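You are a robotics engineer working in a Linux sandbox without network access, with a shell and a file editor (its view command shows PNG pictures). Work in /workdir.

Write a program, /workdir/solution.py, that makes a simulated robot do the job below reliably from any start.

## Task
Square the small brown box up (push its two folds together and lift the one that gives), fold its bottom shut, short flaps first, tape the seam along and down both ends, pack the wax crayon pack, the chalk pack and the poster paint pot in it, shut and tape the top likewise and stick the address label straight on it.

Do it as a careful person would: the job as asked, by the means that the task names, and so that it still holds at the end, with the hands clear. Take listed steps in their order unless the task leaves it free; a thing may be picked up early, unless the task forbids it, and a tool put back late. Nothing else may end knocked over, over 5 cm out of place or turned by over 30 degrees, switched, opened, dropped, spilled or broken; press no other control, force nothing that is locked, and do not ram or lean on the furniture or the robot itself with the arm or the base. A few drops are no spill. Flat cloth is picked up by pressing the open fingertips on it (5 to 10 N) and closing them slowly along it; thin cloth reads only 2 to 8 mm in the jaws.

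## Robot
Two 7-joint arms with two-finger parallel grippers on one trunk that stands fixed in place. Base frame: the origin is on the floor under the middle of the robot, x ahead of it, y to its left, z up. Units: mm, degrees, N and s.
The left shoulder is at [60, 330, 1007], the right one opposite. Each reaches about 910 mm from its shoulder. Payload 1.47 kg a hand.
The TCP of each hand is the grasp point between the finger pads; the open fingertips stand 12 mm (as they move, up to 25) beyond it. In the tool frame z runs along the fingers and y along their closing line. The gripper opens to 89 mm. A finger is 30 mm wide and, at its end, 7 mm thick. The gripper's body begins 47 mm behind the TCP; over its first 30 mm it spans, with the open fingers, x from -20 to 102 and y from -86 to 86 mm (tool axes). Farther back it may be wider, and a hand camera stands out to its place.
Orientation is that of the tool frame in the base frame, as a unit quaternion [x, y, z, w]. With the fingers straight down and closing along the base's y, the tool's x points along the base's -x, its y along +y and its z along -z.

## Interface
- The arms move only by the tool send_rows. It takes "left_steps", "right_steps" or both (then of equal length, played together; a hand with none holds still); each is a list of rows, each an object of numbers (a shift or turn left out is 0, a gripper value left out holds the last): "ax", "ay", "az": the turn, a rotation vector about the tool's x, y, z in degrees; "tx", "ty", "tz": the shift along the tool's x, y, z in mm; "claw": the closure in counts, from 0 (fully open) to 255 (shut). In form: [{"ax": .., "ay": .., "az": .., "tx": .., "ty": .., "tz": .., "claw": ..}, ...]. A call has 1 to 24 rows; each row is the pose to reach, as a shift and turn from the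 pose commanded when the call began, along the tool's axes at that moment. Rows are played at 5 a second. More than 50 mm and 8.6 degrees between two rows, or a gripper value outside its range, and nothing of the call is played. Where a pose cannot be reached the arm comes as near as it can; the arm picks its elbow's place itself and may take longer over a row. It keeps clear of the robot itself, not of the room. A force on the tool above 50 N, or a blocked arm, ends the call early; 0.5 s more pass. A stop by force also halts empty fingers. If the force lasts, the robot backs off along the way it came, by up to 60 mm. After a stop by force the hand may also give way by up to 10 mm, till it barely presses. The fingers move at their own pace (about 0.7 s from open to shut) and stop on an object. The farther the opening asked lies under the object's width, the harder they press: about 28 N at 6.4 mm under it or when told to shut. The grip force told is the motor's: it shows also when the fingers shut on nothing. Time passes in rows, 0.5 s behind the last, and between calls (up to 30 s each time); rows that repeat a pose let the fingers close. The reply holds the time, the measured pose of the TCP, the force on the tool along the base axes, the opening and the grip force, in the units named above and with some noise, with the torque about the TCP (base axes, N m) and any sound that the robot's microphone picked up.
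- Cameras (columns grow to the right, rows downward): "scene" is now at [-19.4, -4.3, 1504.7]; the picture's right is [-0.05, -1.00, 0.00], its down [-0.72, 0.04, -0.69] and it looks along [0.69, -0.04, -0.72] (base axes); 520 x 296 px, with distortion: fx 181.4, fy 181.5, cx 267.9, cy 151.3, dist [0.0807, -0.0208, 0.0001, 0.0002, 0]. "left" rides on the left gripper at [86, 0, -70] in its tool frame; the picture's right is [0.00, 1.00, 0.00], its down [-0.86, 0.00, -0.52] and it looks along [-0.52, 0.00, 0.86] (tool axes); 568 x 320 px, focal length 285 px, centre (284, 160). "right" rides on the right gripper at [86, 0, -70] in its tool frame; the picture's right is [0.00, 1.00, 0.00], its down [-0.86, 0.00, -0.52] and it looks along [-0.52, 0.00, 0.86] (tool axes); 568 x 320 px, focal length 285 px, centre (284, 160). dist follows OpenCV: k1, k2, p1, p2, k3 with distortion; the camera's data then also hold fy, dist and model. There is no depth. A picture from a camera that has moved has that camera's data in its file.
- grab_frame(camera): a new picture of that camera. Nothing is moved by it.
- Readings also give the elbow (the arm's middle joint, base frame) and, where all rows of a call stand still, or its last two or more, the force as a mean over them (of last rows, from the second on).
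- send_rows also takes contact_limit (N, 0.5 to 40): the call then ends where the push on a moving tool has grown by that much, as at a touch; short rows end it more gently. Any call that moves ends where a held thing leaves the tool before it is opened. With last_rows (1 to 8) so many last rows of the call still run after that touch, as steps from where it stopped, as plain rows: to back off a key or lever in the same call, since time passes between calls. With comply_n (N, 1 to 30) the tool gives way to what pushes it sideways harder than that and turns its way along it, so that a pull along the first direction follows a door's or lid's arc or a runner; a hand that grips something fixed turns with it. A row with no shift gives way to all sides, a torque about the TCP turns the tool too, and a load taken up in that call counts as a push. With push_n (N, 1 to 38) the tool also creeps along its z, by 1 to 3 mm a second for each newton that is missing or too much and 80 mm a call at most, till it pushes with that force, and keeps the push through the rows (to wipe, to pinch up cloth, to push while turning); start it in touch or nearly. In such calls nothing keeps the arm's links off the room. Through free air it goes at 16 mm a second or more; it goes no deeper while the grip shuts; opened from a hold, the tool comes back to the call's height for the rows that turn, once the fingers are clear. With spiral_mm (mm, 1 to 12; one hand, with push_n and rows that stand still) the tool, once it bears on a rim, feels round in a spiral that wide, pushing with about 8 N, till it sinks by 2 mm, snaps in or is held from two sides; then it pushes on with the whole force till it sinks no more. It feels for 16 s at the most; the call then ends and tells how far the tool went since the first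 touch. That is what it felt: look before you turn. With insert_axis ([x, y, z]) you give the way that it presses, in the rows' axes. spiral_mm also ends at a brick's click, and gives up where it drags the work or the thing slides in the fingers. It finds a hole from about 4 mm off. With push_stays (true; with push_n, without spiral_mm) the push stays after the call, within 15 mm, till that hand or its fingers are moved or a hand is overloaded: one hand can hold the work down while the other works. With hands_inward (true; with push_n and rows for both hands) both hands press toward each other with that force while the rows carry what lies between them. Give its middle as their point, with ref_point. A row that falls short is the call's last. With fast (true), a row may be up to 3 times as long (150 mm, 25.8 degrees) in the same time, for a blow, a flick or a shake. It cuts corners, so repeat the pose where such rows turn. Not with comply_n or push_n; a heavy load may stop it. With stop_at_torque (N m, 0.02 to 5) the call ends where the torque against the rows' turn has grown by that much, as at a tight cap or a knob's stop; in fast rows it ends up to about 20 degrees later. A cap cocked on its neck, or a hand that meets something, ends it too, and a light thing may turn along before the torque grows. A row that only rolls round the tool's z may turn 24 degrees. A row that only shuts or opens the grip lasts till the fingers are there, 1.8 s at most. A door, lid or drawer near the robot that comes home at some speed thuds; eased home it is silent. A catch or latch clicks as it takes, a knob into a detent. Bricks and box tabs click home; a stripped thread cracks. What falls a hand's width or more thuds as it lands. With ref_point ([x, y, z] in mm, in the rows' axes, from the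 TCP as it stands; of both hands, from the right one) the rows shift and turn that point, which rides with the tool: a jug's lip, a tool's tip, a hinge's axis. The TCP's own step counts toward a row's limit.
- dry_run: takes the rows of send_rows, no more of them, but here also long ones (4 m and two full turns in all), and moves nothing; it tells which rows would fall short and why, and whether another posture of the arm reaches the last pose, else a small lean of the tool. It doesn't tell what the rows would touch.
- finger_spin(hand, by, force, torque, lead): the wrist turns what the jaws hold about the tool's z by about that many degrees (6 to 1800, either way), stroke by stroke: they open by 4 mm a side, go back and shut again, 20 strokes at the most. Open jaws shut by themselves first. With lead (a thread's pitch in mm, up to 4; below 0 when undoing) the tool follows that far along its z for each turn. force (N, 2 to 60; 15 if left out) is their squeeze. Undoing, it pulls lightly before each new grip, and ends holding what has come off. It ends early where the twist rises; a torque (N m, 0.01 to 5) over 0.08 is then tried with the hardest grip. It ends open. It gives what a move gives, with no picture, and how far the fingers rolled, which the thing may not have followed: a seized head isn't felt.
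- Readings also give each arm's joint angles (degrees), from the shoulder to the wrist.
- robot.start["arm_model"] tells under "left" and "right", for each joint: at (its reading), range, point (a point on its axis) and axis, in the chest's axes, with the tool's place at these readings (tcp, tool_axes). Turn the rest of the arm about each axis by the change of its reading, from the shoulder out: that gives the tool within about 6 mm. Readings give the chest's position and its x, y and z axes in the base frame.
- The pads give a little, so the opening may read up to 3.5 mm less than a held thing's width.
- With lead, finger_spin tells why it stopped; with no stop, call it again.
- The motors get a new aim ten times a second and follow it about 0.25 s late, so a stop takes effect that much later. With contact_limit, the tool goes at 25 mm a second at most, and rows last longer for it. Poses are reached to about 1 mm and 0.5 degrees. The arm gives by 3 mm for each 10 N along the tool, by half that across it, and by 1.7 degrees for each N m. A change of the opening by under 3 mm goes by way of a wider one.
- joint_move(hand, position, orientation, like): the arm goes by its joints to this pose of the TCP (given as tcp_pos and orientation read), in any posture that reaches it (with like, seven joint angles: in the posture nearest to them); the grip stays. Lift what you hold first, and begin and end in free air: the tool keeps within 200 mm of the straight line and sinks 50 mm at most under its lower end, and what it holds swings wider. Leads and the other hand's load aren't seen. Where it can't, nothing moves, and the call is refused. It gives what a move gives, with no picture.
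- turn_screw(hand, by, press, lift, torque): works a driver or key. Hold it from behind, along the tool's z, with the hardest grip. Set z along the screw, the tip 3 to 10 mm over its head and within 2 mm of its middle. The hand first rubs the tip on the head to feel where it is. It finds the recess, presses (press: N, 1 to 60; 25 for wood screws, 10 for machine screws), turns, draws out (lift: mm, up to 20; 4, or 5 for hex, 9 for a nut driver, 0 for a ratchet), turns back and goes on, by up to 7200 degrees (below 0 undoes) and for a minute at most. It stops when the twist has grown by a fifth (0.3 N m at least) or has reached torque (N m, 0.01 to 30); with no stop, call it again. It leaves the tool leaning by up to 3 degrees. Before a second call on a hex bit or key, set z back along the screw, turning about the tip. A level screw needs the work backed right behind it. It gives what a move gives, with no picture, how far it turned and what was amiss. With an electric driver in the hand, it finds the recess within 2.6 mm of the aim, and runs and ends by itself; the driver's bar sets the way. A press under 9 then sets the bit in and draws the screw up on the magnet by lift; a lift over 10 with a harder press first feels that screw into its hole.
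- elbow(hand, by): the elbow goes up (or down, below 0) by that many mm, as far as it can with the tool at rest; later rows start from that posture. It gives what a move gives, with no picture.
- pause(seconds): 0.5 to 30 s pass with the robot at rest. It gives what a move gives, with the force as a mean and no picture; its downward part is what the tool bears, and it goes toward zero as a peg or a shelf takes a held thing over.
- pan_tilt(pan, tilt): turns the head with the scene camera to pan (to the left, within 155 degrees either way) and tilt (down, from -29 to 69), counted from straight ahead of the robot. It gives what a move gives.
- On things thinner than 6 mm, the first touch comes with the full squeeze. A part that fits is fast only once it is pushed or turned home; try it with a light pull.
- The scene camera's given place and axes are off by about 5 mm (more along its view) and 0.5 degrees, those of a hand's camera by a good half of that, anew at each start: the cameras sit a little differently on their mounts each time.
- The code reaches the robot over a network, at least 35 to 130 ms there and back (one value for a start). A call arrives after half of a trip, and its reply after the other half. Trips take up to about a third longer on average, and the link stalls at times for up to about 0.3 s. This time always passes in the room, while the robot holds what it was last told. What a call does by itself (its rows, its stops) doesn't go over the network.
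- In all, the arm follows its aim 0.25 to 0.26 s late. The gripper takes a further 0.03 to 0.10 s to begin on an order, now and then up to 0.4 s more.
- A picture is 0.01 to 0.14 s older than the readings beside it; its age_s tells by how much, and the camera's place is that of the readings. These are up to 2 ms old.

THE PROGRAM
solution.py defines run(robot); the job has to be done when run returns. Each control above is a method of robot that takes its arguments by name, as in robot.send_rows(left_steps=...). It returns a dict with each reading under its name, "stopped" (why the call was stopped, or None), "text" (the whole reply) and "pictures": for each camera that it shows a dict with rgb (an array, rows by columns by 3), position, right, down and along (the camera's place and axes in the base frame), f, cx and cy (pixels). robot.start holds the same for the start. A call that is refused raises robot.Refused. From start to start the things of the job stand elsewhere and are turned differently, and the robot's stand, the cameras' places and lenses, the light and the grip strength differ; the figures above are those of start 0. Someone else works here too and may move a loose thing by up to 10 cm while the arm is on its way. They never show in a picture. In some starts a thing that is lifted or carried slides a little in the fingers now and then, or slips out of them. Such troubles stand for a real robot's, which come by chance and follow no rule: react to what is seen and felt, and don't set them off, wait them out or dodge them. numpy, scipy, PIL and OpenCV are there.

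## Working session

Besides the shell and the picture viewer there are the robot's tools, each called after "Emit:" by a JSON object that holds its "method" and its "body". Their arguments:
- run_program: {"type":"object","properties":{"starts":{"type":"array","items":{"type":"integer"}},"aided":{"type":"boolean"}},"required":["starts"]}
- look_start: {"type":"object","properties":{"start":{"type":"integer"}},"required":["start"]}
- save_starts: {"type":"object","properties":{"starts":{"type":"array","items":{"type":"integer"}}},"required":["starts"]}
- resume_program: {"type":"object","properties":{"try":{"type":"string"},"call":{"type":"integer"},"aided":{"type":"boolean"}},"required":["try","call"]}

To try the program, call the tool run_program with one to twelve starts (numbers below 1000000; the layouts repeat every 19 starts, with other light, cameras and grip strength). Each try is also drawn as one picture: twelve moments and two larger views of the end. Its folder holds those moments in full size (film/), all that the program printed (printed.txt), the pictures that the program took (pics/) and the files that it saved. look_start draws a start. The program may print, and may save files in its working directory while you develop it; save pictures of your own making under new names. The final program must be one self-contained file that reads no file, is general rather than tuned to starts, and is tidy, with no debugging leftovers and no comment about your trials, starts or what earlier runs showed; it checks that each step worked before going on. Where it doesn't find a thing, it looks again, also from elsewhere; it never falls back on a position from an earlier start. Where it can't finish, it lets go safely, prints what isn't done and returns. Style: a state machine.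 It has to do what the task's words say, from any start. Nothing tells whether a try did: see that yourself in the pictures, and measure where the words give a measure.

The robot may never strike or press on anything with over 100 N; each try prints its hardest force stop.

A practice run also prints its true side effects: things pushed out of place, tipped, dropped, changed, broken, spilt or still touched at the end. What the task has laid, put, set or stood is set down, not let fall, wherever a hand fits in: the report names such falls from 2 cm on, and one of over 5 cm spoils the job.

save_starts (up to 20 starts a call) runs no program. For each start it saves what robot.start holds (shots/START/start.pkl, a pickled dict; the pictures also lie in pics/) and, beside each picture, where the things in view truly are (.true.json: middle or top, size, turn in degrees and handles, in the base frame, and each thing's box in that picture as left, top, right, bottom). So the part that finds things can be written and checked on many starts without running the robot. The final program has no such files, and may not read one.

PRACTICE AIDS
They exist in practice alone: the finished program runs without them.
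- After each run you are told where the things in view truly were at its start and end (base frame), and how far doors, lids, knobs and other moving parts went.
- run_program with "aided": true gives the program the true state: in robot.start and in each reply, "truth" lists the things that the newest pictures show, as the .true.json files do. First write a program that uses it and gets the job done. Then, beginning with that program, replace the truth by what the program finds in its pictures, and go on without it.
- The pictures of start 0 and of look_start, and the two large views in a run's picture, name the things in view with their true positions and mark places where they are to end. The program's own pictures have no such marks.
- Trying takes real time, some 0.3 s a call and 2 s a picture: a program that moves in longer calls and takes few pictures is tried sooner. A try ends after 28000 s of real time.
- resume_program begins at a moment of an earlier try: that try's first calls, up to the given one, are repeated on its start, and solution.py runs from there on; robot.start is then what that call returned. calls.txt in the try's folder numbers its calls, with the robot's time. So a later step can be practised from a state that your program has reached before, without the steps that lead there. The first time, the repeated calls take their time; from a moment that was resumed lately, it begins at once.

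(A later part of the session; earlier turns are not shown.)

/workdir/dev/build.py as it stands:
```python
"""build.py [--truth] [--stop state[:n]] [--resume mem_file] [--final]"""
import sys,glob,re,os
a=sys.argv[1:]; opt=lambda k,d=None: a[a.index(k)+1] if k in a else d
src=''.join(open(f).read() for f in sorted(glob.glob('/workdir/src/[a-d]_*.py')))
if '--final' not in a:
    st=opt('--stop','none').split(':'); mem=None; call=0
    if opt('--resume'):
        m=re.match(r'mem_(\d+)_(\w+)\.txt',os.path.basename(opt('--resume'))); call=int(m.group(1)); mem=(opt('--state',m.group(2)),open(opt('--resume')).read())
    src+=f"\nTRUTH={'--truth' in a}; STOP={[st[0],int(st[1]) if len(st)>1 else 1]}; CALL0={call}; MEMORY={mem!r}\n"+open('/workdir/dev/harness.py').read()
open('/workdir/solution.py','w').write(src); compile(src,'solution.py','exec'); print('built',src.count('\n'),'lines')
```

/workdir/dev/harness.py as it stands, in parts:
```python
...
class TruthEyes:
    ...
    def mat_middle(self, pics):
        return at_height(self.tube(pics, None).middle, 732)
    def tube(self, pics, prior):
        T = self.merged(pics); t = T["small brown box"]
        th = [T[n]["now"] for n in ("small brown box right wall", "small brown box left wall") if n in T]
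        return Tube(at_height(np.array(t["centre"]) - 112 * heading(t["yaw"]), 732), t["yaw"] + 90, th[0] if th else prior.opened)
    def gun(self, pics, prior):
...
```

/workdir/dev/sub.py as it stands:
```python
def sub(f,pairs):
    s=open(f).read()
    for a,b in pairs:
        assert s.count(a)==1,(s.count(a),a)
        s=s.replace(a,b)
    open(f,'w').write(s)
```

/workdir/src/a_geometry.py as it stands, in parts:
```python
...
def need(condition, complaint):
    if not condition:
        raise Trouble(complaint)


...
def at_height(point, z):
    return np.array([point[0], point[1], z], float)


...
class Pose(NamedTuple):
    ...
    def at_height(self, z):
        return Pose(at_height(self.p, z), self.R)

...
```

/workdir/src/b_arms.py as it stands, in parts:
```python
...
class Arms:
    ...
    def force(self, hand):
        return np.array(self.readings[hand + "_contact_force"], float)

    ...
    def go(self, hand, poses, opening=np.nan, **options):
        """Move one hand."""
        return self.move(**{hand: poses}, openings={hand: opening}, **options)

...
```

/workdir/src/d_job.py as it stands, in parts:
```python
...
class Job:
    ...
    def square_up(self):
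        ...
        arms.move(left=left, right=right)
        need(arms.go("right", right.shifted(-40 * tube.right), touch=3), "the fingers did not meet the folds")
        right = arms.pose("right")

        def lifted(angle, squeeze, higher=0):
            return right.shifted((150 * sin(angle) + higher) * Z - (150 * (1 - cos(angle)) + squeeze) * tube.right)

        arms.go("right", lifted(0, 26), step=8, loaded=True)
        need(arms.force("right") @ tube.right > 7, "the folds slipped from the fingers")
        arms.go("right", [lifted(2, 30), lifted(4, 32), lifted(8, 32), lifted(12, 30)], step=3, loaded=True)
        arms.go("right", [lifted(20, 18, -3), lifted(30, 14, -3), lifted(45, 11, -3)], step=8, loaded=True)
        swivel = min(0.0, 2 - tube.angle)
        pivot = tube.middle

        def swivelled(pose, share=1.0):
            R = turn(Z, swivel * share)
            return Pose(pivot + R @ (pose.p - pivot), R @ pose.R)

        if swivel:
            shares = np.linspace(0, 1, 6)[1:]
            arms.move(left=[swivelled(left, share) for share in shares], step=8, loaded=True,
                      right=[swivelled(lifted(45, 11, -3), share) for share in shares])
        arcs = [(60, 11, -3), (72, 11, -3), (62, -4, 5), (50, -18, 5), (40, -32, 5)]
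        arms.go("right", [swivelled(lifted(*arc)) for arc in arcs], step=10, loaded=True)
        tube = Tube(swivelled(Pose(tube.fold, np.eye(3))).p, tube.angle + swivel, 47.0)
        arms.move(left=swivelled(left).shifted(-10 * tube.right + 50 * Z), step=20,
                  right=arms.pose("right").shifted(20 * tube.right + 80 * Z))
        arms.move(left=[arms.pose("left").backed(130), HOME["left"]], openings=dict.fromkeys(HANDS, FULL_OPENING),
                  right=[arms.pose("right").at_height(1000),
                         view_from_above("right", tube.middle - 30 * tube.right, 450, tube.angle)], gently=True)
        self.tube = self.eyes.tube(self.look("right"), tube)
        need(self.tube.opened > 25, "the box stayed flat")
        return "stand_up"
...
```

Emit:
{"method": "run_program", "body": {"starts": [0,1,2,4,7,9], "aided": true}}

```text
start 0: the program ran to its end; ended at 10 s after 7 calls; force stops 0; side effects: none; picture: runs/037_start0/film.png
truly, at the start (base frame, mm): small brown box middle [693.0, -188.0, 734.0], turned -94.0 degrees; wax crayon pack middle [578.0, 16.0, 741.0], turned -89.0 degrees; small brown box inside top [649.0, -185.0, 810.0], turned -94.0 degrees; chalk pack middle [627.0, 155.0, 748.0], turned 70.0 degrees; poster paint pot middle [742.0, 216.0, 758.0], turned -159.0 degrees; address label middle [848.0, 35.0, 805.0], turned -92.0 degrees; small brown box front bottom flap middle [605.0, -181.0, 734.0], turned to 0.0 degrees (shut 90.0, open 0.0); small brown box left bottom flap middle [611.0, -147.0, 740.0], turned to 0.0 degrees (shut 90.0, open 0.0); small brown box back bottom flap middle [593.0, -331.0, 743.0], turned to 0.0 degrees (shut 90.0, open 0.0); small brown box right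 bottom flap middle [594.0, -366.0, 736.0], turned to -0.0 degrees (shut 90.0, open 0.0); small brown box left wall middle [696.0, -153.0, 740.0], turned to 2.0 degrees (shut 90.0, open 0.0); small brown box back wall middle [682.0, -338.0, 743.0], turned to 178.0 degrees (shut 90.0, open 0.0); small brown box left top flap middle [781.0, -160.0, 740.0], turned to 0.0 degrees (shut 90.0, open 0.0); small brown box front top flap middle [782.0, -195.0, 734.0], turned to 0.0 degrees (shut 90.0, open 0.0); small brown box back top flap middle [770.0, -345.0, 743.0], turned to 0.0 degrees (shut 90.0, open 0.0)
truly, at the end (base frame, mm): small brown box middle [693.0, -188.0, 734.0], turned -94.0 degrees; wax crayon pack middle [578.0, 16.0, 741.0], turned -89.0 degrees; small brown box inside top [649.0, -185.0, 810.0], turned -94.0 degrees; chalk pack middle [627.0, 155.0, 748.0], turned 70.0 degrees; poster paint pot middle [742.0, 216.0, 758.0], turned -159.0 degrees; address label middle [848.0, 35.0, 805.0], turned -92.0 degrees; small brown box back bottom flap middle [593.0, -331.0, 743.0], turned to 0.0 degrees (shut 90.0, open 0.0); small brown box back wall middle [682.0, -338.0, 743.0], turned to 178.0 degrees (shut 90.0, open 0.0); red tape gun middle [708.0, -544.0, 759.0], turned 6.0 degrees; label feeder middle [849.0, 35.0, 767.0], turned -92.0 degrees; small brown box back top flap middle [770.0, -345.0, 743.0], turned to 0.0 degrees (shut 90.0, open 0.0); small brown box left bottom flap middle [611.0, -147.0, 740.0], turned to 0.0 degrees (shut 90.0, open 0.0); small brown box front bottom flap middle [605.0, -181.0, 734.0], turned to 0.0 degrees (shut 90.0, open 0.0)
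truly, parts that move: small brown box front bottom flap turns from 90 (shut) to 0 (open) degrees: 0 at the start, 0 to 0 on the way, 0 at the end; small brown box left bottom flap turns from 90 (shut) to 0 (open) degrees: 0 at the start, 0 to 0 on the way, 0 at the end; small brown box back bottom flap turns from 90 (shut) to 0 (open) degrees: 0 at the start, 0 to 0 on the way, 0 at the end; small brown box right bottom flap turns from 90 (shut) to 0 (open) degrees: -0 at the start, -0 to -0 on the way, -0 at the end; small brown box left wall turns from 90 (shut) to 0 (open) degrees: 2 at the start, 2 to 2 on the way, 2 at the end; small brown box back wall turns from 90 (shut) to 0 (open) degrees: 178 at the start, 178 to 178 on the way, 178 at the end; small brown box left top flap turns from 90 (shut) to 0 (open) degrees: 0 at the start, 0 to 0 on the way, 0 at the end; small brown box front top flap turns from 90 (shut) to 0 (open) degrees: 0 at the start, 0 to 0 on the way, 0 at the end
FAIL survey call 5 [513] AttributeError("'NoneType' object has no attribute 'opened'")

start 1: the program ran to its end; ended at 63 s after 31 calls; force stops 1, the hardest at 52 N; side effects: parcel right is still touched; parcel left is still touched; picture: runs/037_start1/film.png
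truly, at the start (base frame, mm): small brown box middle [656.0, -293.0, 734.0], turned -93.0 degrees; wax crayon pack middle [592.0, -68.0, 741.0], turned 75.0 degrees; small brown box inside top [612.0, -290.0, 810.0], turned -93.0 degrees; chalk pack middle [578.0, 50.0, 748.0], turned -8.0 degrees; poster paint pot middle [554.0, 138.0, 758.0], turned -7.0 degrees; address label middle [806.0, -21.0, 805.0], turned -72.0 degrees; small brown box back bottom flap middle [560.0, -438.0, 743.0], turned to 0.0 degrees (shut 90.0, open 0.0); small brown box front bottom flap middle [568.0, -288.0, 734.0], turned to 0.0 degrees (shut 90.0, open 0.0); small brown box left bottom flap middle [574.0, -253.0, 740.0], turned to 0.0 degrees (shut 90.0, open 0.0); small brown box back wall middle [648.0, -443.0, 743.0], turned to 178.0 degrees (shut 90.0, open 0.0); small brown box left wall middle [658.0, -258.0, 740.0], turned to 2.0 degrees (shut 90.0, open 0.0); small brown box back top flap middle [737.0, -447.0, 743.0], turned to 0.0 degrees (shut 90.0, open 0.0); small brown box front top flap middle [745.0, -298.0, 734.0], turned to 0.0 degrees (shut 90.0, open 0.0); small brown box left top flap middle [743.0, -262.0, 740.0], turned to 0.0 degrees (shut 90.0, open 0.0); red tape gun middle [703.0, -668.0, 759.0], turned 11.0 degrees; label feeder middle [807.0, -21.0, 767.0], turned -72.0 degrees
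truly, at the end (base frame, mm): small brown box middle [665.0, -257.0, 780.0], turned -95.0 degrees; wax crayon pack middle [592.0, -68.0, 741.0], turned 75.0 degrees; small brown box inside top [623.0, -221.0, 850.0], turned -95.0 degrees; poster paint pot middle [554.0, 138.0, 758.0], turned -7.0 degrees; address label middle [806.0, -21.0, 805.0], turned -72.0 degrees; small brown box left wall middle [668.0, -223.0, 772.0], turned to 2.3 degrees (shut 90.0, open 0.0); small brown box right wall middle [651.0, -423.0, 862.0], turned to 2.3 degrees (shut 90.0, open 0.0); small brown box left bottom flap middle [583.0, -216.0, 772.0], turned to 0.0 degrees (shut 90.0, open 0.0); small brown box left top flap middle [752.0, -230.0, 772.0], turned to 0.0 degrees (shut 90.0, open 0.0); small brown box right bottom flap middle [567.0, -416.0, 862.0], turned to -0.0 degrees (shut 90.0, open 0.0); small brown box back wall middle [654.0, -388.0, 853.0], turned to 177.7 degrees (shut 90.0, open 0.0); small brown box right top flap middle [736.0, -430.0, 862.0], turned to -0.0 degrees (shut 90.0, open 0.0); small brown box front bottom flap middle [576.0, -250.0, 780.0], turned to 0.0 degrees (shut 90.0, open 0.0); small brown box back bottom flap middle [566.0, -381.0, 853.0], turned to 0.0 degrees (shut 90.0, open 0.0); small brown box back top flap middle [743.0, -396.0, 853.0], turned to 0.0 degrees (shut 90.0, open 0.0); label feeder middle [807.0, -21.0, 767.0], turned -72.0 degrees
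truly, parts that move: small brown box back bottom flap turns from 90 (shut) to 0 (open) degrees: 0 at the start, 0 to 0 on the way, 0 at the end; small brown box front bottom flap turns from 90 (shut) to 0 (open) degrees: 0 at the start, 0 to 0 on the way, 0 at the end; small brown box left bottom flap turns from 90 (shut) to 0 (open) degrees: 0 at the start, 0 to 0 on the way, 0 at the end; small brown box back wall turns from 90 (shut) to 0 (open) degrees: 178 at the start, 177.7 to 178 on the way, 177.7 at the end; small brown box left wall turns from 90 (shut) to 0 (open) degrees: 2 at the start, 2 to 2.3 on the way, 2.3 at the end; small brown box back top flap turns from 90 (shut) to 0 (open) degrees: 0 at the start, 0 to 0 on the way, 0 at the end; small brown box front top flap turns from 90 (shut) to 0 (open) degrees: 0 at the start, 0 to 0 on the way, 0 at the end; small brown box left top flap turns from 90 (shut) to 0 (open) degrees: 0 at the start, 0 to 0 on the way, 0 at the end
FAIL square_up call 29 [578] Trouble('stopped in row 9 (right hand): the force on the tool passed its limit at 52 N (the readings are from after the stop)')

start 2: the program ran to its end; ended at 10 s after 7 calls; force stops 0; side effects: none; picture: runs/037_start2/film.png
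truly, at the start (base frame, mm): small brown box middle [696.0, -184.0, 734.0], turned -85.0 degrees; wax crayon pack middle [560.0, -35.0, 742.0], turned 94.0 degrees; small brown box inside top [652.0, -188.0, 810.0], turned -85.0 degrees; chalk pack middle [580.0, 71.0, 748.0], turned 134.0 degrees; poster paint pot middle [569.0, 198.0, 758.0], turned -113.0 degrees; address label middle [858.0, 16.0, 805.0], turned -108.0 degrees; small brown box left bottom flap middle [609.0, -157.0, 740.0], turned to 0.0 degrees (shut 90.0, open 0.0); small brown box front bottom flap middle [608.0, -192.0, 734.0], turned to 0.0 degrees (shut 90.0, open 0.0); small brown box back bottom flap middle [621.0, -341.0, 743.0], turned to 0.0 degrees (shut 90.0, open 0.0); small brown box left wall middle [693.0, -149.0, 740.0], turned to 2.0 degrees (shut 90.0, open 0.0)
truly, at the end (base frame, mm): small brown box middle [696.0, -184.0, 734.0], turned -85.0 degrees; wax crayon pack middle [560.0, -35.0, 742.0], turned 94.0 degrees; small brown box inside top [652.0, -188.0, 810.0], turned -85.0 degrees; chalk pack middle [580.0, 71.0, 748.0], turned 134.0 degrees; poster paint pot middle [569.0, 198.0, 758.0], turned -113.0 degrees; address label middle [858.0, 16.0, 805.0], turned -108.0 degrees; small brown box back bottom flap middle [621.0, -341.0, 743.0], turned to 0.0 degrees (shut 90.0, open 0.0); small brown box back wall middle [709.0, -334.0, 743.0], turned to 178.0 degrees (shut 90.0, open 0.0); label feeder middle [859.0, 16.0, 767.0], turned -108.0 degrees; small brown box back top flap middle [798.0, -326.0, 743.0], turned to 0.0 degrees (shut 90.0, open 0.0); red tape gun middle [768.0, -568.0, 759.0], turned 7.0 degrees; small brown box front bottom flap middle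 [608.0, -192.0, 734.0], turned to 0.0 degrees (shut 90.0, open 0.0)
truly, parts that move: small brown box left bottom flap turns from 90 (shut) to 0 (open) degrees: 0 at the start, 0 to 0 on the way, 0 at the end; small brown box front bottom flap turns from 90 (shut) to 0 (open) degrees: 0 at the start, 0 to 0 on the way, 0 at the end; small brown box back bottom flap turns from 90 (shut) to 0 (open) degrees: 0 at the start, 0 to 0 on the way, 0 at the end; small brown box left wall turns from 90 (shut) to 0 (open) degrees: 2 at the start, 2 to 2 on the way, 2 at the end; small brown box back wall turns from 90 (shut) to 0 (open) degrees: 178 at the start, 178 to 178 on the way, 178 at the end; small brown box back top flap turns from 90 (shut) to 0 (open) degrees: 0 at the start, 0 to 0 on the way, 0 at the end
FAIL survey call 5 [513] AttributeError("'NoneType' object has no attribute 'opened'")

start 4: the program ran to its end; ended at 76 s after 36 calls; force stops 0; side effects: none; picture: runs/037_start4/film.png
truly, at the start (base frame, mm): wax crayon pack middle [555.0, 53.0, 741.0], turned 115.0 degrees; small brown box inside top [605.0, -299.0, 810.0], turned -59.0 degrees; chalk pack middle [743.0, 209.0, 748.0], turned -41.0 degrees; poster paint pot middle [639.0, -38.0, 758.0], turned -5.0 degrees; address label middle [685.0, 70.0, 805.0], turned -91.0 degrees; small brown box left bottom flap middle [553.0, -289.0, 740.0], turned to 0.0 degrees (shut 90.0, open 0.0); small brown box front bottom flap middle [567.0, -322.0, 734.0], turned to 0.0 degrees (shut 90.0, open 0.0); small brown box back bottom flap middle [645.0, -450.0, 743.0], turned to 0.0 degrees (shut 90.0, open 0.0); small brown box left wall middle [625.0, -246.0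, 740.0], turned to 2.0 degrees (shut 90.0, open 0.0); small brown box back wall middle [721.0, -404.0, 743.0], turned to 178.0 degrees (shut 90.0, open 0.0); small brown box left top flap middle [698.0, -202.0, 740.0], turned to 0.0 degrees (shut 90.0, open 0.0); small brown box front top flap middle [720.0, -230.0, 734.0], turned to 0.0 degrees (shut 90.0, open 0.0); small brown box back top flap middle [797.0, -358.0, 743.0], turned to 0.0 degrees (shut 90.0, open 0.0); red tape gun middle [706.0, -617.0, 759.0], turned 0.0 degrees
truly, at the end (base frame, mm): wax crayon pack middle [555.0, 53.0, 741.0], turned 115.0 degrees; small brown box inside top [635.0, -270.0, 810.0], turned -88.0 degrees; chalk pack middle [743.0, 209.0, 748.0], turned -41.0 degrees; poster paint pot middle [639.0, -38.0, 758.0], turned -5.0 degrees; address label middle [685.0, 70.0, 805.0], turned -91.0 degrees; small brown box back wall middle [685.0, -406.0, 797.0], turned to 156.8 degrees (shut 90.0, open 0.0); small brown box back bottom flap middle [596.0, -409.0, 797.0], turned to 0.0 degrees (shut 90.0, open 0.0); small brown box back top flap middle [773.0, -403.0, 797.0], turned to 0.0 degrees (shut 90.0, open 0.0); small brown box left wall middle [678.0, -226.0, 767.0], turned to 23.2 degrees (shut 90.0, open 0.0); small brown box left bottom flap middle [593.0, -229.0, 767.0], turned to 0.0 degrees (shut 90.0, open 0.0); small brown box left top flap middle [763.0, -224.0, 767.0], turned to 0.0 degrees (shut 90.0, open 0.0); small brown box right bottom flap middle [601.0, -451.0, 763.0], turned to -0.0 degrees (shut 90.0, open 0.0); small brown box front bottom flap middle [591.0, -271.0, 734.0], turned to 0.2 degrees (shut 90.0, open 0.0); small brown box front top flap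 middle [769.0, -265.0, 734.0], turned to 0.0 degrees (shut 90.0, open 0.0); small yellow t-shirt middle [731.0, 510.0, 737.0]; red tape gun middle [706.0, -617.0, 759.0], turned 0.0 degrees
truly, parts that move: small brown box left bottom flap turns from 90 (shut) to 0 (open) degrees: 0 at the start, 0 to 0 on the way, 0 at the end; small brown box front bottom flap turns from 90 (shut) to 0 (open) degrees: 0 at the start, 0 to 0.2 on the way, 0.2 at the end; small brown box back bottom flap turns from 90 (shut) to 0 (open) degrees: 0 at the start, 0 to 0 on the way, 0 at the end; small brown box left wall turns from 90 (shut) to 0 (open) degrees: 2 at the start, 2 to 48.4 on the way, 23.2 at the end; small brown box back wall turns from 90 (shut) to 0 (open) degrees: 178 at the start, 131.6 to 178 on the way, 156.8 at the end; small brown box left top flap turns from 90 (shut) to 0 (open) degrees: 0 at the start, 0 to 0 on the way, 0 at the end; small brown box front top flap turns from 90 (shut) to 0 (open) degrees: 0 at the start, 0 to 0 on the way, 0 at the end; small brown box back top flap turns from 90 (shut) to 0 (open) degrees: 0 at the start, 0 to 0 on the way, 0 at the end
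FAIL square_up call 34 [586] Trouble('the box stayed flat')

start 7: the program ran to its end; ended at 10 s after 7 calls; force stops 0; side effects: none; picture: runs/037_start7/film.png
truly, at the start (base frame, mm): small brown box middle [664.0, -192.0, 734.0], turned -80.0 degrees; wax crayon pack middle [692.0, 10.0, 741.0], turned -84.0 degrees; small brown box inside top [620.0, -199.0, 810.0], turned -80.0 degrees; chalk pack middle [654.0, 100.0, 748.0], turned 76.0 degrees; poster paint pot middle [763.0, 204.0, 758.0], turned 111.0 degrees; address label middle [875.0, 45.0, 805.0], turned -94.0 degrees; small brown box left bottom flap middle [575.0, -172.0, 740.0], turned to 0.0 degrees (shut 90.0, open 0.0); small brown box front bottom flap middle [577.0, -207.0, 734.0], turned to 0.0 degrees (shut 90.0, open 0.0); small brown box back bottom flap middle [603.0, -355.0, 743.0], turned to 0.0 degrees (shut 90.0, open 0.0); small brown box left wall middle [658.0, -157.0, 740.0], turned to 2.0 degrees (shut 90.0, open 0.0); small brown box back wall middle [690.0, -339.0, 743.0], turned to 178.0 degrees (shut 90.0, open 0.0)
truly, at the end (base frame, mm): small brown box middle [664.0, -192.0, 734.0], turned -80.0 degrees; wax crayon pack middle [692.0, 10.0, 741.0], turned -84.0 degrees; small brown box inside top [620.0, -199.0, 810.0], turned -80.0 degrees; chalk pack middle [654.0, 100.0, 748.0], turned 76.0 degrees; poster paint pot middle [763.0, 204.0, 758.0], turned 111.0 degrees; address label middle [875.0, 45.0, 805.0], turned -94.0 degrees; small brown box back bottom flap middle [603.0, -355.0, 743.0], turned to 0.0 degrees (shut 90.0, open 0.0); small brown box back wall middle [690.0, -339.0, 743.0], turned to 178.0 degrees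 (shut 90.0, open 0.0); small brown box back top flap middle [778.0, -324.0, 743.0], turned to 0.0 degrees (shut 90.0, open 0.0); label feeder middle [876.0, 45.0, 767.0], turned -94.0 degrees; red tape gun middle [779.0, -549.0, 759.0], turned 20.0 degrees; small brown box front bottom flap middle [577.0, -207.0, 734.0], turned to 0.0 degrees (shut 90.0, open 0.0)
truly, parts that move: small brown box left bottom flap turns from 90 (shut) to 0 (open) degrees: 0 at the start, 0 to 0 on the way, 0 at the end; small brown box front bottom flap turns from 90 (shut) to 0 (open) degrees: 0 at the start, 0 to 0 on the way, 0 at the end; small brown box back bottom flap turns from 90 (shut) to 0 (open) degrees: 0 at the start, 0 to 0 on the way, 0 at the end; small brown box left wall turns from 90 (shut) to 0 (open) degrees: 2 at the start, 2 to 2 on the way, 2 at the end; small brown box back wall turns from 90 (shut) to 0 (open) degrees: 178 at the start, 178 to 178 on the way, 178 at the end; small brown box back top flap turns from 90 (shut) to 0 (open) degrees: 0 at the start, 0 to 0 on the way, 0 at the end
FAIL survey call 5 [513] AttributeError("'NoneType' object has no attribute 'opened'")

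start 9: the program ran to its end; ended at 74 s after 35 calls; force stops 0; side effects: none; picture: runs/037_start9/film.png
truly, at the start (base frame, mm): wax crayon pack middle [599.0, -77.0, 741.0], turned -131.0 degrees; small brown box inside top [599.0, -285.0, 810.0], turned -103.0 degrees; chalk pack middle [576.0, 17.0, 748.0], turned -90.0 degrees; poster paint pot middle [671.0, 133.0, 758.0], turned 75.0 degrees; address label middle [847.0, -72.0, 805.0], turned -122.0 degrees; small brown box back bottom flap middle [522.0, -421.0, 743.0], turned to 0.0 degrees (shut 90.0, open 0.0); small brown box back wall middle [608.0, -441.0, 743.0], turned to 178.0 degrees (shut 90.0, open 0.0); small brown box front bottom flap middle [556.0, -275.0, 734.0], turned to 0.0 degrees (shut 90.0, open 0.0); small brown box left bottom flap middle [568.0, -242.0, 740.0], turned to 0.0 degrees (shut 90.0, open 0.0); small brown box back top flap middle [695.0, -462.0, 743.0], turned to 0.0 degrees (shut 90.0, open 0.0); small brown box left wall middle [651.0, -261.0, 740.0], turned to 2.0 degrees (shut 90.0, open 0.0); small brown box front top flap middle [729.0, -316.0, 734.0], turned to 0.0 degrees (shut 90.0, open 0.0); small brown box left top flap middle [734.0, -281.0, 740.0], turned to 0.0 degrees (shut 90.0, open 0.0)
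truly, at the end (base frame, mm): wax crayon pack middle [599.0, -77.0, 741.0], turned -131.0 degrees; small brown box inside top [599.0, -287.0, 810.0], turned -103.0 degrees; chalk pack middle [576.0, 17.0, 748.0], turned -90.0 degrees; poster paint pot middle [671.0, 133.0, 758.0], turned 75.0 degrees; address label middle [847.0, -72.0, 805.0], turned -122.0 degrees; small brown box back wall middle [611.0, -432.0, 795.0], turned to 157.5 degrees (shut 90.0, open 0.0); small brown box back bottom flap middle [525.0, -412.0, 795.0], turned to 0.0 degrees (shut 90.0, open 0.0); small brown box back top flap middle [698.0, -452.0, 795.0], turned to 0.0 degrees (shut 90.0, open 0.0); small brown box left wall middle [652.0, -257.0, 766.0], turned to 22.5 degrees (shut 90.0, open 0.0); small brown box left bottom flap middle [569.0, -238.0, 766.0], turned to 0.0 degrees (shut 90.0, open 0.0); small brown box left top flap middle [735.0, -276.0, 766.0], turned to 0.0 degrees (shut 90.0, open 0.0); small brown box right bottom flap middle [519.0, -453.0, 763.0], turned to -0.0 degrees (shut 90.0, open 0.0); small brown box front bottom flap middle [556.0, -277.0, 734.0], turned to 0.1 degrees (shut 90.0, open 0.0); small brown box front top flap middle [729.0, -317.0, 734.0], turned to 0.0 degrees (shut 90.0, open 0.0); small yellow t-shirt middle [731.0, 460.0, 737.0]
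truly, parts that move: small brown box back bottom flap turns from 90 (shut) to 0 (open) degrees: 0 at the start, 0 to 0 on the way, 0 at the end; small brown box back wall turns from 90 (shut) to 0 (open) degrees: 178 at the start, 133.3 to 178 on the way, 157.5 at the end; small brown box front bottom flap turns from 90 (shut) to 0 (open) degrees: 0 at the start, 0 to 0.1 on the way, 0.1 at the end; small brown box left bottom flap turns from 90 (shut) to 0 (open) degrees: 0 at the start, 0 to 0 on the way, 0 at the end; small brown box back top flap turns from 90 (shut) to 0 (open) degrees: 0 at the start, 0 to 0 on the way, 0 at the end; small brown box left wall turns from 90 (shut) to 0 (open) degrees: 2 at the start, 2 to 46.7 on the way, 22.5 at the end; small brown box front top flap turns from 90 (shut) to 0 (open) degrees: 0 at the start, 0 to 0 on the way, 0 at the end; small brown box left top flap turns from 90 (shut) to 0 (open) degrees: 0 at the start, 0 to 0 on the way, 0 at the end
FAIL square_up call 33 [586] Trouble('the box stayed flat')
```

```bash
cd /workdir && sed -n '/square_up/,$p' runs/037_start1/log.txt | cut -c1-260 | head -14; echo; sed -n '/square_up/,$p' runs/037_start9/log.txt | cut -c1-260 | head -20; grep -n "def square" -A42 dev/e2[0-5].py | head -70
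```

```text
===== square_up 17
18 L544 t44 |l 657 -160 910 F -0 -1 0 w89 J 57 49 -24 70 12 37 31 |r 633 -576 930 F 0 -0 0 w89 J -7 31 -18 83 0 64 71 | box[656 -293 734] y-93 t0
19 LOOK v019_square_up_r box[656 -293 734] y-93 t0 rw=2
20 LOOK v020_square_up_l box[656 -293 734] y-93 t0 rw=2
21 L547 t46 |l 657 -161 785 F 0 1 1 w0 J 56 60 -22 72 16 23 30 |r 635 -576 782 F 0 -1 -0 w0 J -8 42 -16 92 3 45 71 | box[656 -293 734] y-93 t0 rw=2
22 L551 t48 |l 655 -162 761 F -0 1 1 w0 J 55 62 -21 71 17 22 30 | box[656 -293 734] y-93 t0 rw=2 TOUCH
23 L551 t50 |r 634 -576 758 F 0 -0 0 w0 J -8 44 -16 92 4 42 71 | box[656 -293 734] y-93 t0 rw=2 TOUCH
24 L555 t52 |l 655 -173 761 F 0 1 -1 w0 J 56 64 -22 68 16 23 32 |r 633 -576 760 F 1 -0 -1 w0 J -8 44 -16 92 4 42 71 | box[656 -295 734] y-93 t0 rw=2
25 L556 t53 |r 634 -564 760 F -1 -0 0 w0 J -6 43 -16 93 3 42 73 | box[657 -292 734] y-93 t0 rw=2 TOUCH
26 L562 t55 |r 632 -551 761 F -0 -14 0 w0 J -4 42 -17 95 3 42 75 |(l F 0 13 3) | box[660 -281 734] y-94 t0 rw=2
27 L564 t58 |r 633 -546 794 F -2 -15 2 w0 J -3 39 -18 95 2 45 76 |(l F 2 15 4) | box[661 -277 743] y-94 t5 rw=2
28 L565 t61 |r 634 -530 871 F -1 -22 7 w0 J 0 31 -20 94 -0 54 78 |(l F 1 16 4) | box[661 -274 766] y-94 t17 rw=2
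29 L578 t63 |r 637 -499 919 F -0 -2 -1 w0 J 4 27 -20 92 -3 59 84 |(l F 0 2 -0) | box[665 -257 781] y-94 t25 rw=2 STOP stopped in row 9 (right hand): the force on the tool passed its limit at 52 N (the readings are from after the stop); th
Traceback (most recent call last):

===== square_up 17
18 L544 t43 |l 669 -164 911 F -0 -0 -0 w89 J 52 50 -19 66 16 37 18 |r 573 -570 930 F 0 0 0 w89 J -16 19 -7 99 -8 61 84 | box[643 -295 734] y-103 t0
19 LOOK v019_square_up_r box[643 -295 734] y-103 t0 rw=2
20 LOOK v020_square_up_l box[643 -295 734] y-103 t0 rw=2
21 L547 t46 |l 666 -167 786 F 0 -0 2 w0 J 50 60 -16 68 20 24 14 |r 571 -570 781 F -0 0 -0 w0 J -16 31 -8 108 -7 40 87 | box[643 -295 734] y-103 t0 rw=2
22 L551 t48 |l 667 -166 761 F -1 0 -0 w0 J 50 63 -16 67 20 22 14 | box[643 -295 734] y-103 t0 rw=2 TOUCH
23 L551 t50 |r 571 -570 758 F -0 0 1 w0 J -16 34 -8 108 -7 37 87 | box[643 -295 734] y-103 t0 rw=2 TOUCH
24 L555 t51 |l 664 -177 761 F 0 0 0 w0 J 51 65 -16 65 20 23 16 |r 571 -570 759 F 1 -0 0 w0 J -16 34 -8 108 -7 37 87 | box[642 -297 734] y-103 t0 rw=2
25 L556 t53 |r 574 -558 760 F 0 0 1 w0 J -14 34 -8 108 -7 37 88 | box[643 -294 734] y-103 t0 rw=2 TOUCH
26 L562 t54 |r 576 -544 761 F -3 -14 1 w0 J -12 33 -9 109 -8 37 91 |(l F 2 12 2) | box[649 -282 734] y-104 t0 rw=2
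27 L564 t57 |r 578 -536 792 F -3 -13 2 w0 J -11 30 -9 108 -8 41 91 |(l F 4 15 2) | box[650 -279 734] y-104 t0 rw=15
28 L565 t60 |r 585 -508 864 F -2 -5 2 w0 J -8 22 -8 106 -8 51 92 |(l F 2 6 0) | box[646 -289 734] y-104 t0 rw=47
29 L578 t65 |r 575 -555 861 F -0 -1 -1 w0 J -12 23 -10 106 -6 50 86 | box[643 -297 734] y-103 t0 rw=22
30 L580 t67 |l 666 -167 810 F 0 -1 0 w0 J 51 58 -17 69 19 26 15 |r 570 -574 941 F 0 -0 0 w0 J -12 18 -11 99 -6 61 83 | box[643 -297 734] y-103 t0 rw=22
31 L582 t72 |l 478 335 1045 F 0 0 -0 w88 J 44 -18 -39 118 -11 75 8 |r 597 -343 1074 F 0 -0 1 w89 J 2 -9 -1 120 -14 41 27 | box[643 -297 734] y-103 t0 rw=22
32 L582 t73 |l 471 360 1051 F -0 -1 -0 w88 J 44 -18 -42 117 -13 77 7 |r 598 -331 1077 F 0 1 0 w89 J 3 -10 -1 121 -12 40 23 | box[643 -297 734] y-103 t0 rw=22
33 LOOK v033_square_up_r box[643 -297 734] y-103 t0
Traceback (most recent call last):
  File "solution.py", line 1146, in run
    state = getattr(job, state)()
```

```bash
cd /workdir && ls dev; grep -ln "square\|def sq" dev/*.py; grep -n "def squ" -A50 dev/explore_lib.py | head -90
```

```text
build.py
e1.py
e10.py
e11.py
e12.py
e13.py
e14.py
e15.py
e16.py
e17.py
e18.py
e19.py
e2.py
e20.py
e21.py
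e22.py
e23.py
e24.py
e25.py
e3.py
e4.py
e5.py
e6.py
e7.py
e8.py
e9.py
explore_lib.py
g.py
hand.py
harness.py
ikscan.py
kin.py
load.py
mock.py
mont.py
sub.py
tab.py
vis.py
dev/mock.py
```

```bash
cd /workdir && grep -ln "150" dev/e*.py; sed -n 1,60p dev/e9.py
```

```text
dev/e10.py
dev/e18.py
dev/e19.py
dev/e20.py
dev/e21.py
dev/e22.py
dev/e23.py
dev/e24.py
dev/e3.py
dev/e4.py
dev/e5.py
dev/e6.py
dev/e7.py
dev/e8.py
dev/e9.py
dev/explore_lib.py
def run(robot):
    b=Bot(robot)
    RL=rot(Y,-28)@rot(X,-10)@OUT; RR=rot(X,-9)@rot(Z,-90)@OUT
    jmove(b,'left',[550,50,980],RL,[0,0,0,90,0,90,0])
    jmove(b,'right',[600,-460,980],RR,[0,0,0,90,0,90,0])
    b.grip(left=255,right=255)
    b.snap('scene')
    Q=lambda p:(np.asarray(p,float)-RR@np.array([-15,0,26.]),RR)
    b.go(left=tip([678,-58,780],RL),right=Q([665,-458,780])); rep(b)
    b.go(left=tip([678,-58,720],RL),contact_limit=3); rep(b,'ltouch')
    b.go(right=Q([665,-458,720]),contact_limit=3); rep(b,'rtouch')
    pl=b.cmd['left'][0]+[0,0,.5]; pr=b.cmd['right'][0]+[0,0,1.5]
    b.go(left=(pl+[0,-12,0],RL),right=(pr,RR)); rep(b,'lin')
    pl=b.cmd['left'][0]
    b.go(right=(pr+[0,40,0],RR),contact_limit=3); rep(b,'rin'); p0=b.cmd['right'][0]
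    b.go(right=(p0+[0,26,0],RR),step=8); rep(b,'comp'); b.snap('right','r0')
    for a,m in [(2,30),(4,32),(8,32),(12,30)]:
        t=np.radians(a)
        dual(b,[dict(right=(p0+[0,150*(1-np.cos(t))+m,150*np.sin(t)],RR))]); rep(b,a)
    if things(b.last)['small brown box right wall']['now']<4: return
    for a,m in [(20,18),(30,14),(45,11),(60,11),(75,11),(90,11)]:
        t=np.radians(a)
        dual(b,[dict(right=(p0+[0,150*(1-np.cos(t))+m,150*np.sin(t)-3],RR))]); rep(b,a)
        if a in(30,75): b.snap('scene'); b.snap('right','r%d'%a)
    for a,m in [(75,0),(60,-10),(45,-20),(35,-30)]:
        t=np.radians(a)
        dual(b,[dict(right=(p0+[0,150*(1-np.cos(t))+m,150*np.sin(t)+5],RR))]); rep(b,a)
    b.go(right=(b.cmd['right'][0]+[0,-20,100],RR),left=(pl+[-20,20,150],RL),step=20); rep(b)
    b.snap('scene'); rep(b)
```

```bash
cd /workdir && grep -l "'comp'" dev/e*.py; for d in runs/0*; do if grep -q "comp" $d/printed.txt 2>/dev/null; then echo $d; fi; done | tail -12
```

```text
dev/e8.py
dev/e9.py
runs/013_start16
runs/014_start16
```

View /workdir/runs/037_start9/film.png

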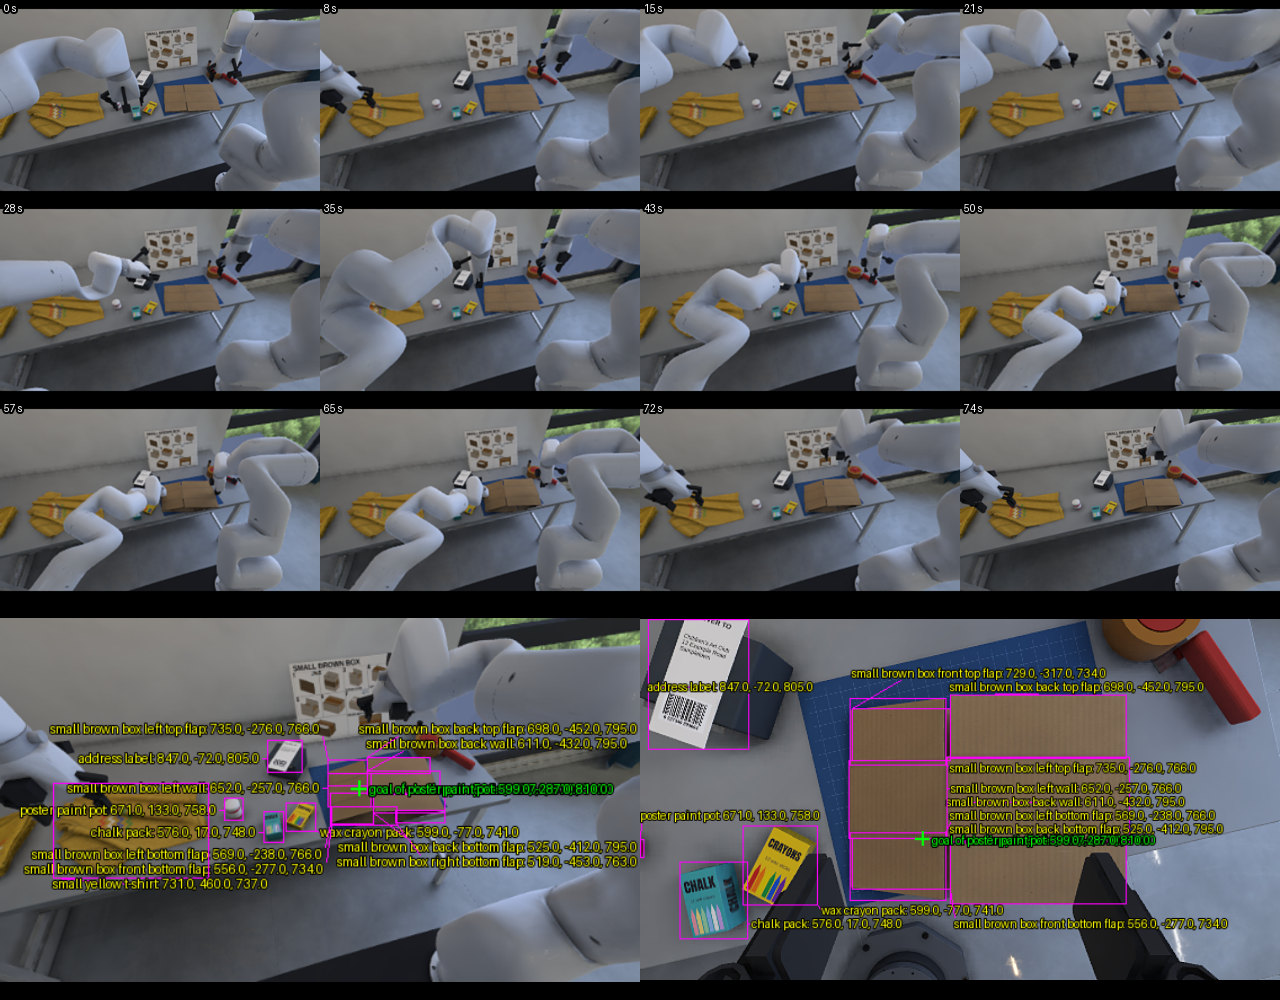

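```bash
cd /workdir && cut -c1-250 runs/014_start16/printed.txt | sed -n 1,40p | cut -c1-220; echo; cut -c1-200 runs/013_start16/printed.txt | sed -n 5,16p;  sed -n '/square_up/,$p' runs/037_start4/log.txt | cut -c1-260 | sed -n 9,14p
```

```text
 t14 |l 667 -52 805 F 0 0 1 w0 |r 664 -468 810 F 1 -0 -0 w0 | box[673, -185, 734] y-90 t0 lw=2
ltouch t16 |l 667 -53 761 F 0 0 2 w0 |r 664 -468 810 F -0 -0 1 w0 | box[673, -185, 734] y-90 t0 lw=2
rtouch t19 |l 667 -52 761 F 0 0 2 w0 |r 663 -469 758 F 1 -0 1 w0 | box[673, -185, 734] y-90 t0 lw=2
lin t21 |l 667 -65 761 F 0 -0 -0 w0 |r 663 -469 760 F 1 -1 -0 w0 | box[673, -185, 734] y-90 t0 lw=2
rin t22 |l 667 -64 761 F -0 1 -0 w0 |r 663 -457 759 F 0 -0 -0 w0 | box[673, -184, 734] y-90 t0 lw=2
comp t24 |l 672 -53 761 F 0 12 4 w0 |r 662 -444 760 F -0 -14 0 w0 | box[676, -172, 734] y-91 t0 lw=2
2 t25 |l 675 -44 761 F -0 20 4 w0 |r 663 -434 766 F -0 -22 1 w0 | box[678, -163, 734] y-91 t0 rw=4
4 t26 |l 675 -44 761 F -0 21 5 w0 |r 663 -433 772 F -1 -23 1 w0 | box[678, -162, 734] y-91 t0 rw=7
8 t27 |l 674 -43 761 F -0 21 5 w0 |r 663 -431 782 F -1 -23 3 w0 | box[678, -162, 734] y-91 t0 rw=11
12 t28 |l 675 -43 761 F -0 21 5 w0 |r 663 -429 794 F -0 -20 2 w0 | box[678, -162, 734] y-91 t0 rw=15
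20 t29 |l 673 -48 760 F 0 16 4 w0 |r 665 -428 811 F 0 -13 4 w0 | box[678, -167, 734] y-91 t0 rw=22
30 t30 |l 673 -48 760 F 2 16 3 w0 |r 664 -419 833 F -0 -9 3 w0 | box[678, -168, 734] y-91 t0 rw=32
45 t32 |l 673 -48 760 F 0 16 2 w0 |r 665 -395 865 F -1 -6 2 w0 | box[678, -169, 734] y-91 t0 rw=47
60 t33 |l 671 -55 764 F -2 12 5 w0 |r 665 -368 888 F 1 -10 1 w0 | box[676, -184, 734] y-90 t0 rw=67
75 t35 |l 668 -60 761 F -1 5 1 w0 |r 664 -328 902 F -0 -5 0 w0 | box[673, -234, 736] y-90 t1 rw=102
90 t37 |l 672 -47 760 F -4 23 2 w0 |r 664 -305 910 F 3 -23 1 w0 | box[675, -233, 746] y-90 t3 rw=109
75 t38 |l 672 -50 760 F 0 15 3 w0 |r 664 -335 910 F 1 -2 -1 w0 | box[675, -209, 738] y-91 t2 rw=88
60 t40 |l 672 -50 760 F 0 14 4 w0 |r 664 -380 893 F -0 0 1 w0 | box[676, -194, 734] y-91 t0 rw=66
45 t42 |l 672 -50 760 F -0 15 3 w0 |r 665 -421 869 F -0 1 1 w0 | box[676, -194, 734] y-91 t0 rw=49
35 t43 |l 672 -50 760 F -0 15 4 w0 |r 666 -448 849 F -1 0 -0 w0 | box[676, -194, 734] y-91 t0 rw=49
 t45 |l 647 -45 909 F 0 -0 1 w0 |r 666 -470 948 F -0 1 1 w0 | box[676, -194, 734] y-91 t0 rw=49
 t45 |l 647 -45 909 F 0 -0 1 w0 |r 666 -470 948 F -0 1 1 w0 | box[676, -194, 734] y-91 t0 rw=49

 t=10.8 | l [656.7 -49.9 803.4] F[-1.1 -0.6 -0.7] w0.2 g23.1 | r [ 663.3 -455.2  809.5] F[-0.5  0.   0.2] w29.6 g0.0
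STOP stopped in row 2 (left hand): the force on the tool changed by as much as was asked; the commanded pose now lies on the row's line, as far along as the tool got
ltouch t=13.5 | l [656.2 -51.  760.6] F[ 0.4 -0.2  1. ] w0.2 g22.4 | r [ 663.1 -455.3  810. ] F[ 0.3 -0.4 -0.5] w29.6 g0.0
STOP stopped in row 2 (right hand): the force on the tool changed by as much as was asked; the commanded pose now lies on the row's line, as far along as the tool got
rtouch t=16.3 | l [655.9 -50.8 760.6] F[ 0.3 -0.5  1.4] w0.2 g22.6 | r [ 662.3 -455.8  765.1] F[0.5 0.  2. ] w29.6 g0.0
Q [ 666.6 -458.8  736.5]
lin t=17.2 | l [655.  -63.4 761.2] F[-0.3  0.5  0. ] w0.2 g23.2 | r [ 662.3 -455.9  765.1] F[-0.1  0.2  0.7] w29.6 g0.2
      box[673.0, -187.0, 734.0] yaw-90.0 tilt0; le wa=2; le bo fl=0; ba wa=178; le to fl=0; ba bo fl=0; fr bo fl=0; ba to fl=0; fr to fl=0
STOP stopped in row 1 (right hand): the force on the tool changed by as much as was asked; the commanded pose now lies on the row's line, as far along as the tool got
rin t=18.9 | l [656.3 -62.1 761.9] F[-0.3  1.3  0.1] w0.2 g22.8 | r [ 662.6 -440.6  765.6] F[-0.4 -0.6 -0.3] w29.6 g0.2
      box[673.0, -184.0, 734.0] yaw-90.0 tilt0; le wa=2; ba wa=178; le bo fl=0; ba bo fl=0; le to fl=0; fr bo fl=0; ba to fl=0; fr to fl=0
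comp t=20.4 | l [659.9 -51.6 761.5] F[ 0.1 11.8  1.6] w0.2 g22.6 | r [ 662.2 -426.8  765.8] F[  0.3 -12.1  -0.9] w31.4 g6.0
25 L556 t52 |r 775 -517 760 F -0 -1 -0 w0 J -5 62 -17 61 19 46 37 | box[644 -277 734] y-59 t0 rw=2 TOUCH
26 L562 t53 |r 764 -512 765 F 11 -20 0 w0 J -2 58 -18 69 19 42 37 |(l F -11 15 8) | box[640 -270 734] y-61 t0 rw=4
27 L564 t56 |r 760 -506 798 F 8 -18 4 w0 J -1 54 -19 72 18 44 38 |(l F -12 18 9) | box[640 -269 734] y-61 t0 rw=17
28 L565 t59 |r 748 -474 865 F 4 -5 4 w0 J 2 45 -20 75 16 50 40 |(l F -4 8 4) | box[644 -273 734] y-60 t0 rw=47
29 L575 t63 |l 668 -143 761 F -2 4 2 w0 J 42 60 -4 70 -19 23 56 |r 676 -488 866 F 0 -5 2 w0 J 13 35 -32 95 14 45 68 | box[680 -264 734] y-88 t0 rw=48
30 L578 t68 |r 678 -536 862 F 0 0 1 w0 J 7 38 -30 91 16 46 63 | box[680 -268 734] y-88 t0 rw=23
```

```bash
cd /workdir && python - <<'E'
import sys; sys.path.insert(0,'dev')
from sub import sub
sub('dev/harness.py',[("th[0] if th else prior.opened)","th[0] if th else 180 - T['small brown box back wall']['now'] if 'small brown box back wall' in T else prior.opened if prior else 2.0)"),
("""        return at_height(self.tube(pics, None).middle, 732)""","""        return at_height(self.tube(pics, None).middle, 732)
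    def base(self, T):
        return T""")])
sub('src/d_job.py',[
("""        need(arms.force("right") @ tube.right > 7, "the folds slipped from the fingers")
        arms.go("right", [lifted(2, 30), lifted(4, 32), lifted(8, 32), lifted(12, 30)], step=3, loaded=True)
        arms.go("right", [lifted(20, 18, -3), lifted(30, 14, -3), lifted(45, 11, -3)], step=8, loaded=True)
""","""        push = arms.force("right") @ tube.right
        need(push > 7, "the folds slipped from the fingers")
        firm = np.clip(26 * 24 / push, 30, 48)
        arms.go("right", lifted(0, firm), step=5, loaded=True)
        arms.go("right", lifted(12, firm), step=3, loaded=True)
        arms.go("right", [lifted(20, 31, -3), lifted(30, 27, -3), lifted(45, 24, -4)], step=8, loaded=True)
        need(arms.force("right") @ tube.right < 18, "the fold did not give")
"""),
("swivelled(lifted(45, 11, -3), share)","swivelled(lifted(45, 24, -4), share)"),
("""        arcs = [(60, 11, -3), (72, 11, -3), (62, -4, 5), (50, -18, 5), (40, -32, 5)]
        arms.go("right", [swivelled(lifted(*arc)) for arc in arcs], step=10, loaded=True)
""","""        for arcs in ([(60, 24, -5)], [(72, 24, -5)], [(62, 9, 3), (50, -5, 5), (40, -22, 5)]):
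            arms.go("right", [swivelled(lifted(*arc)) for arc in arcs], step=10, loaded=True)
"""),
])
E
python dev/build.py --truth --stop take_gun
```

```text
built 1157 lines
```

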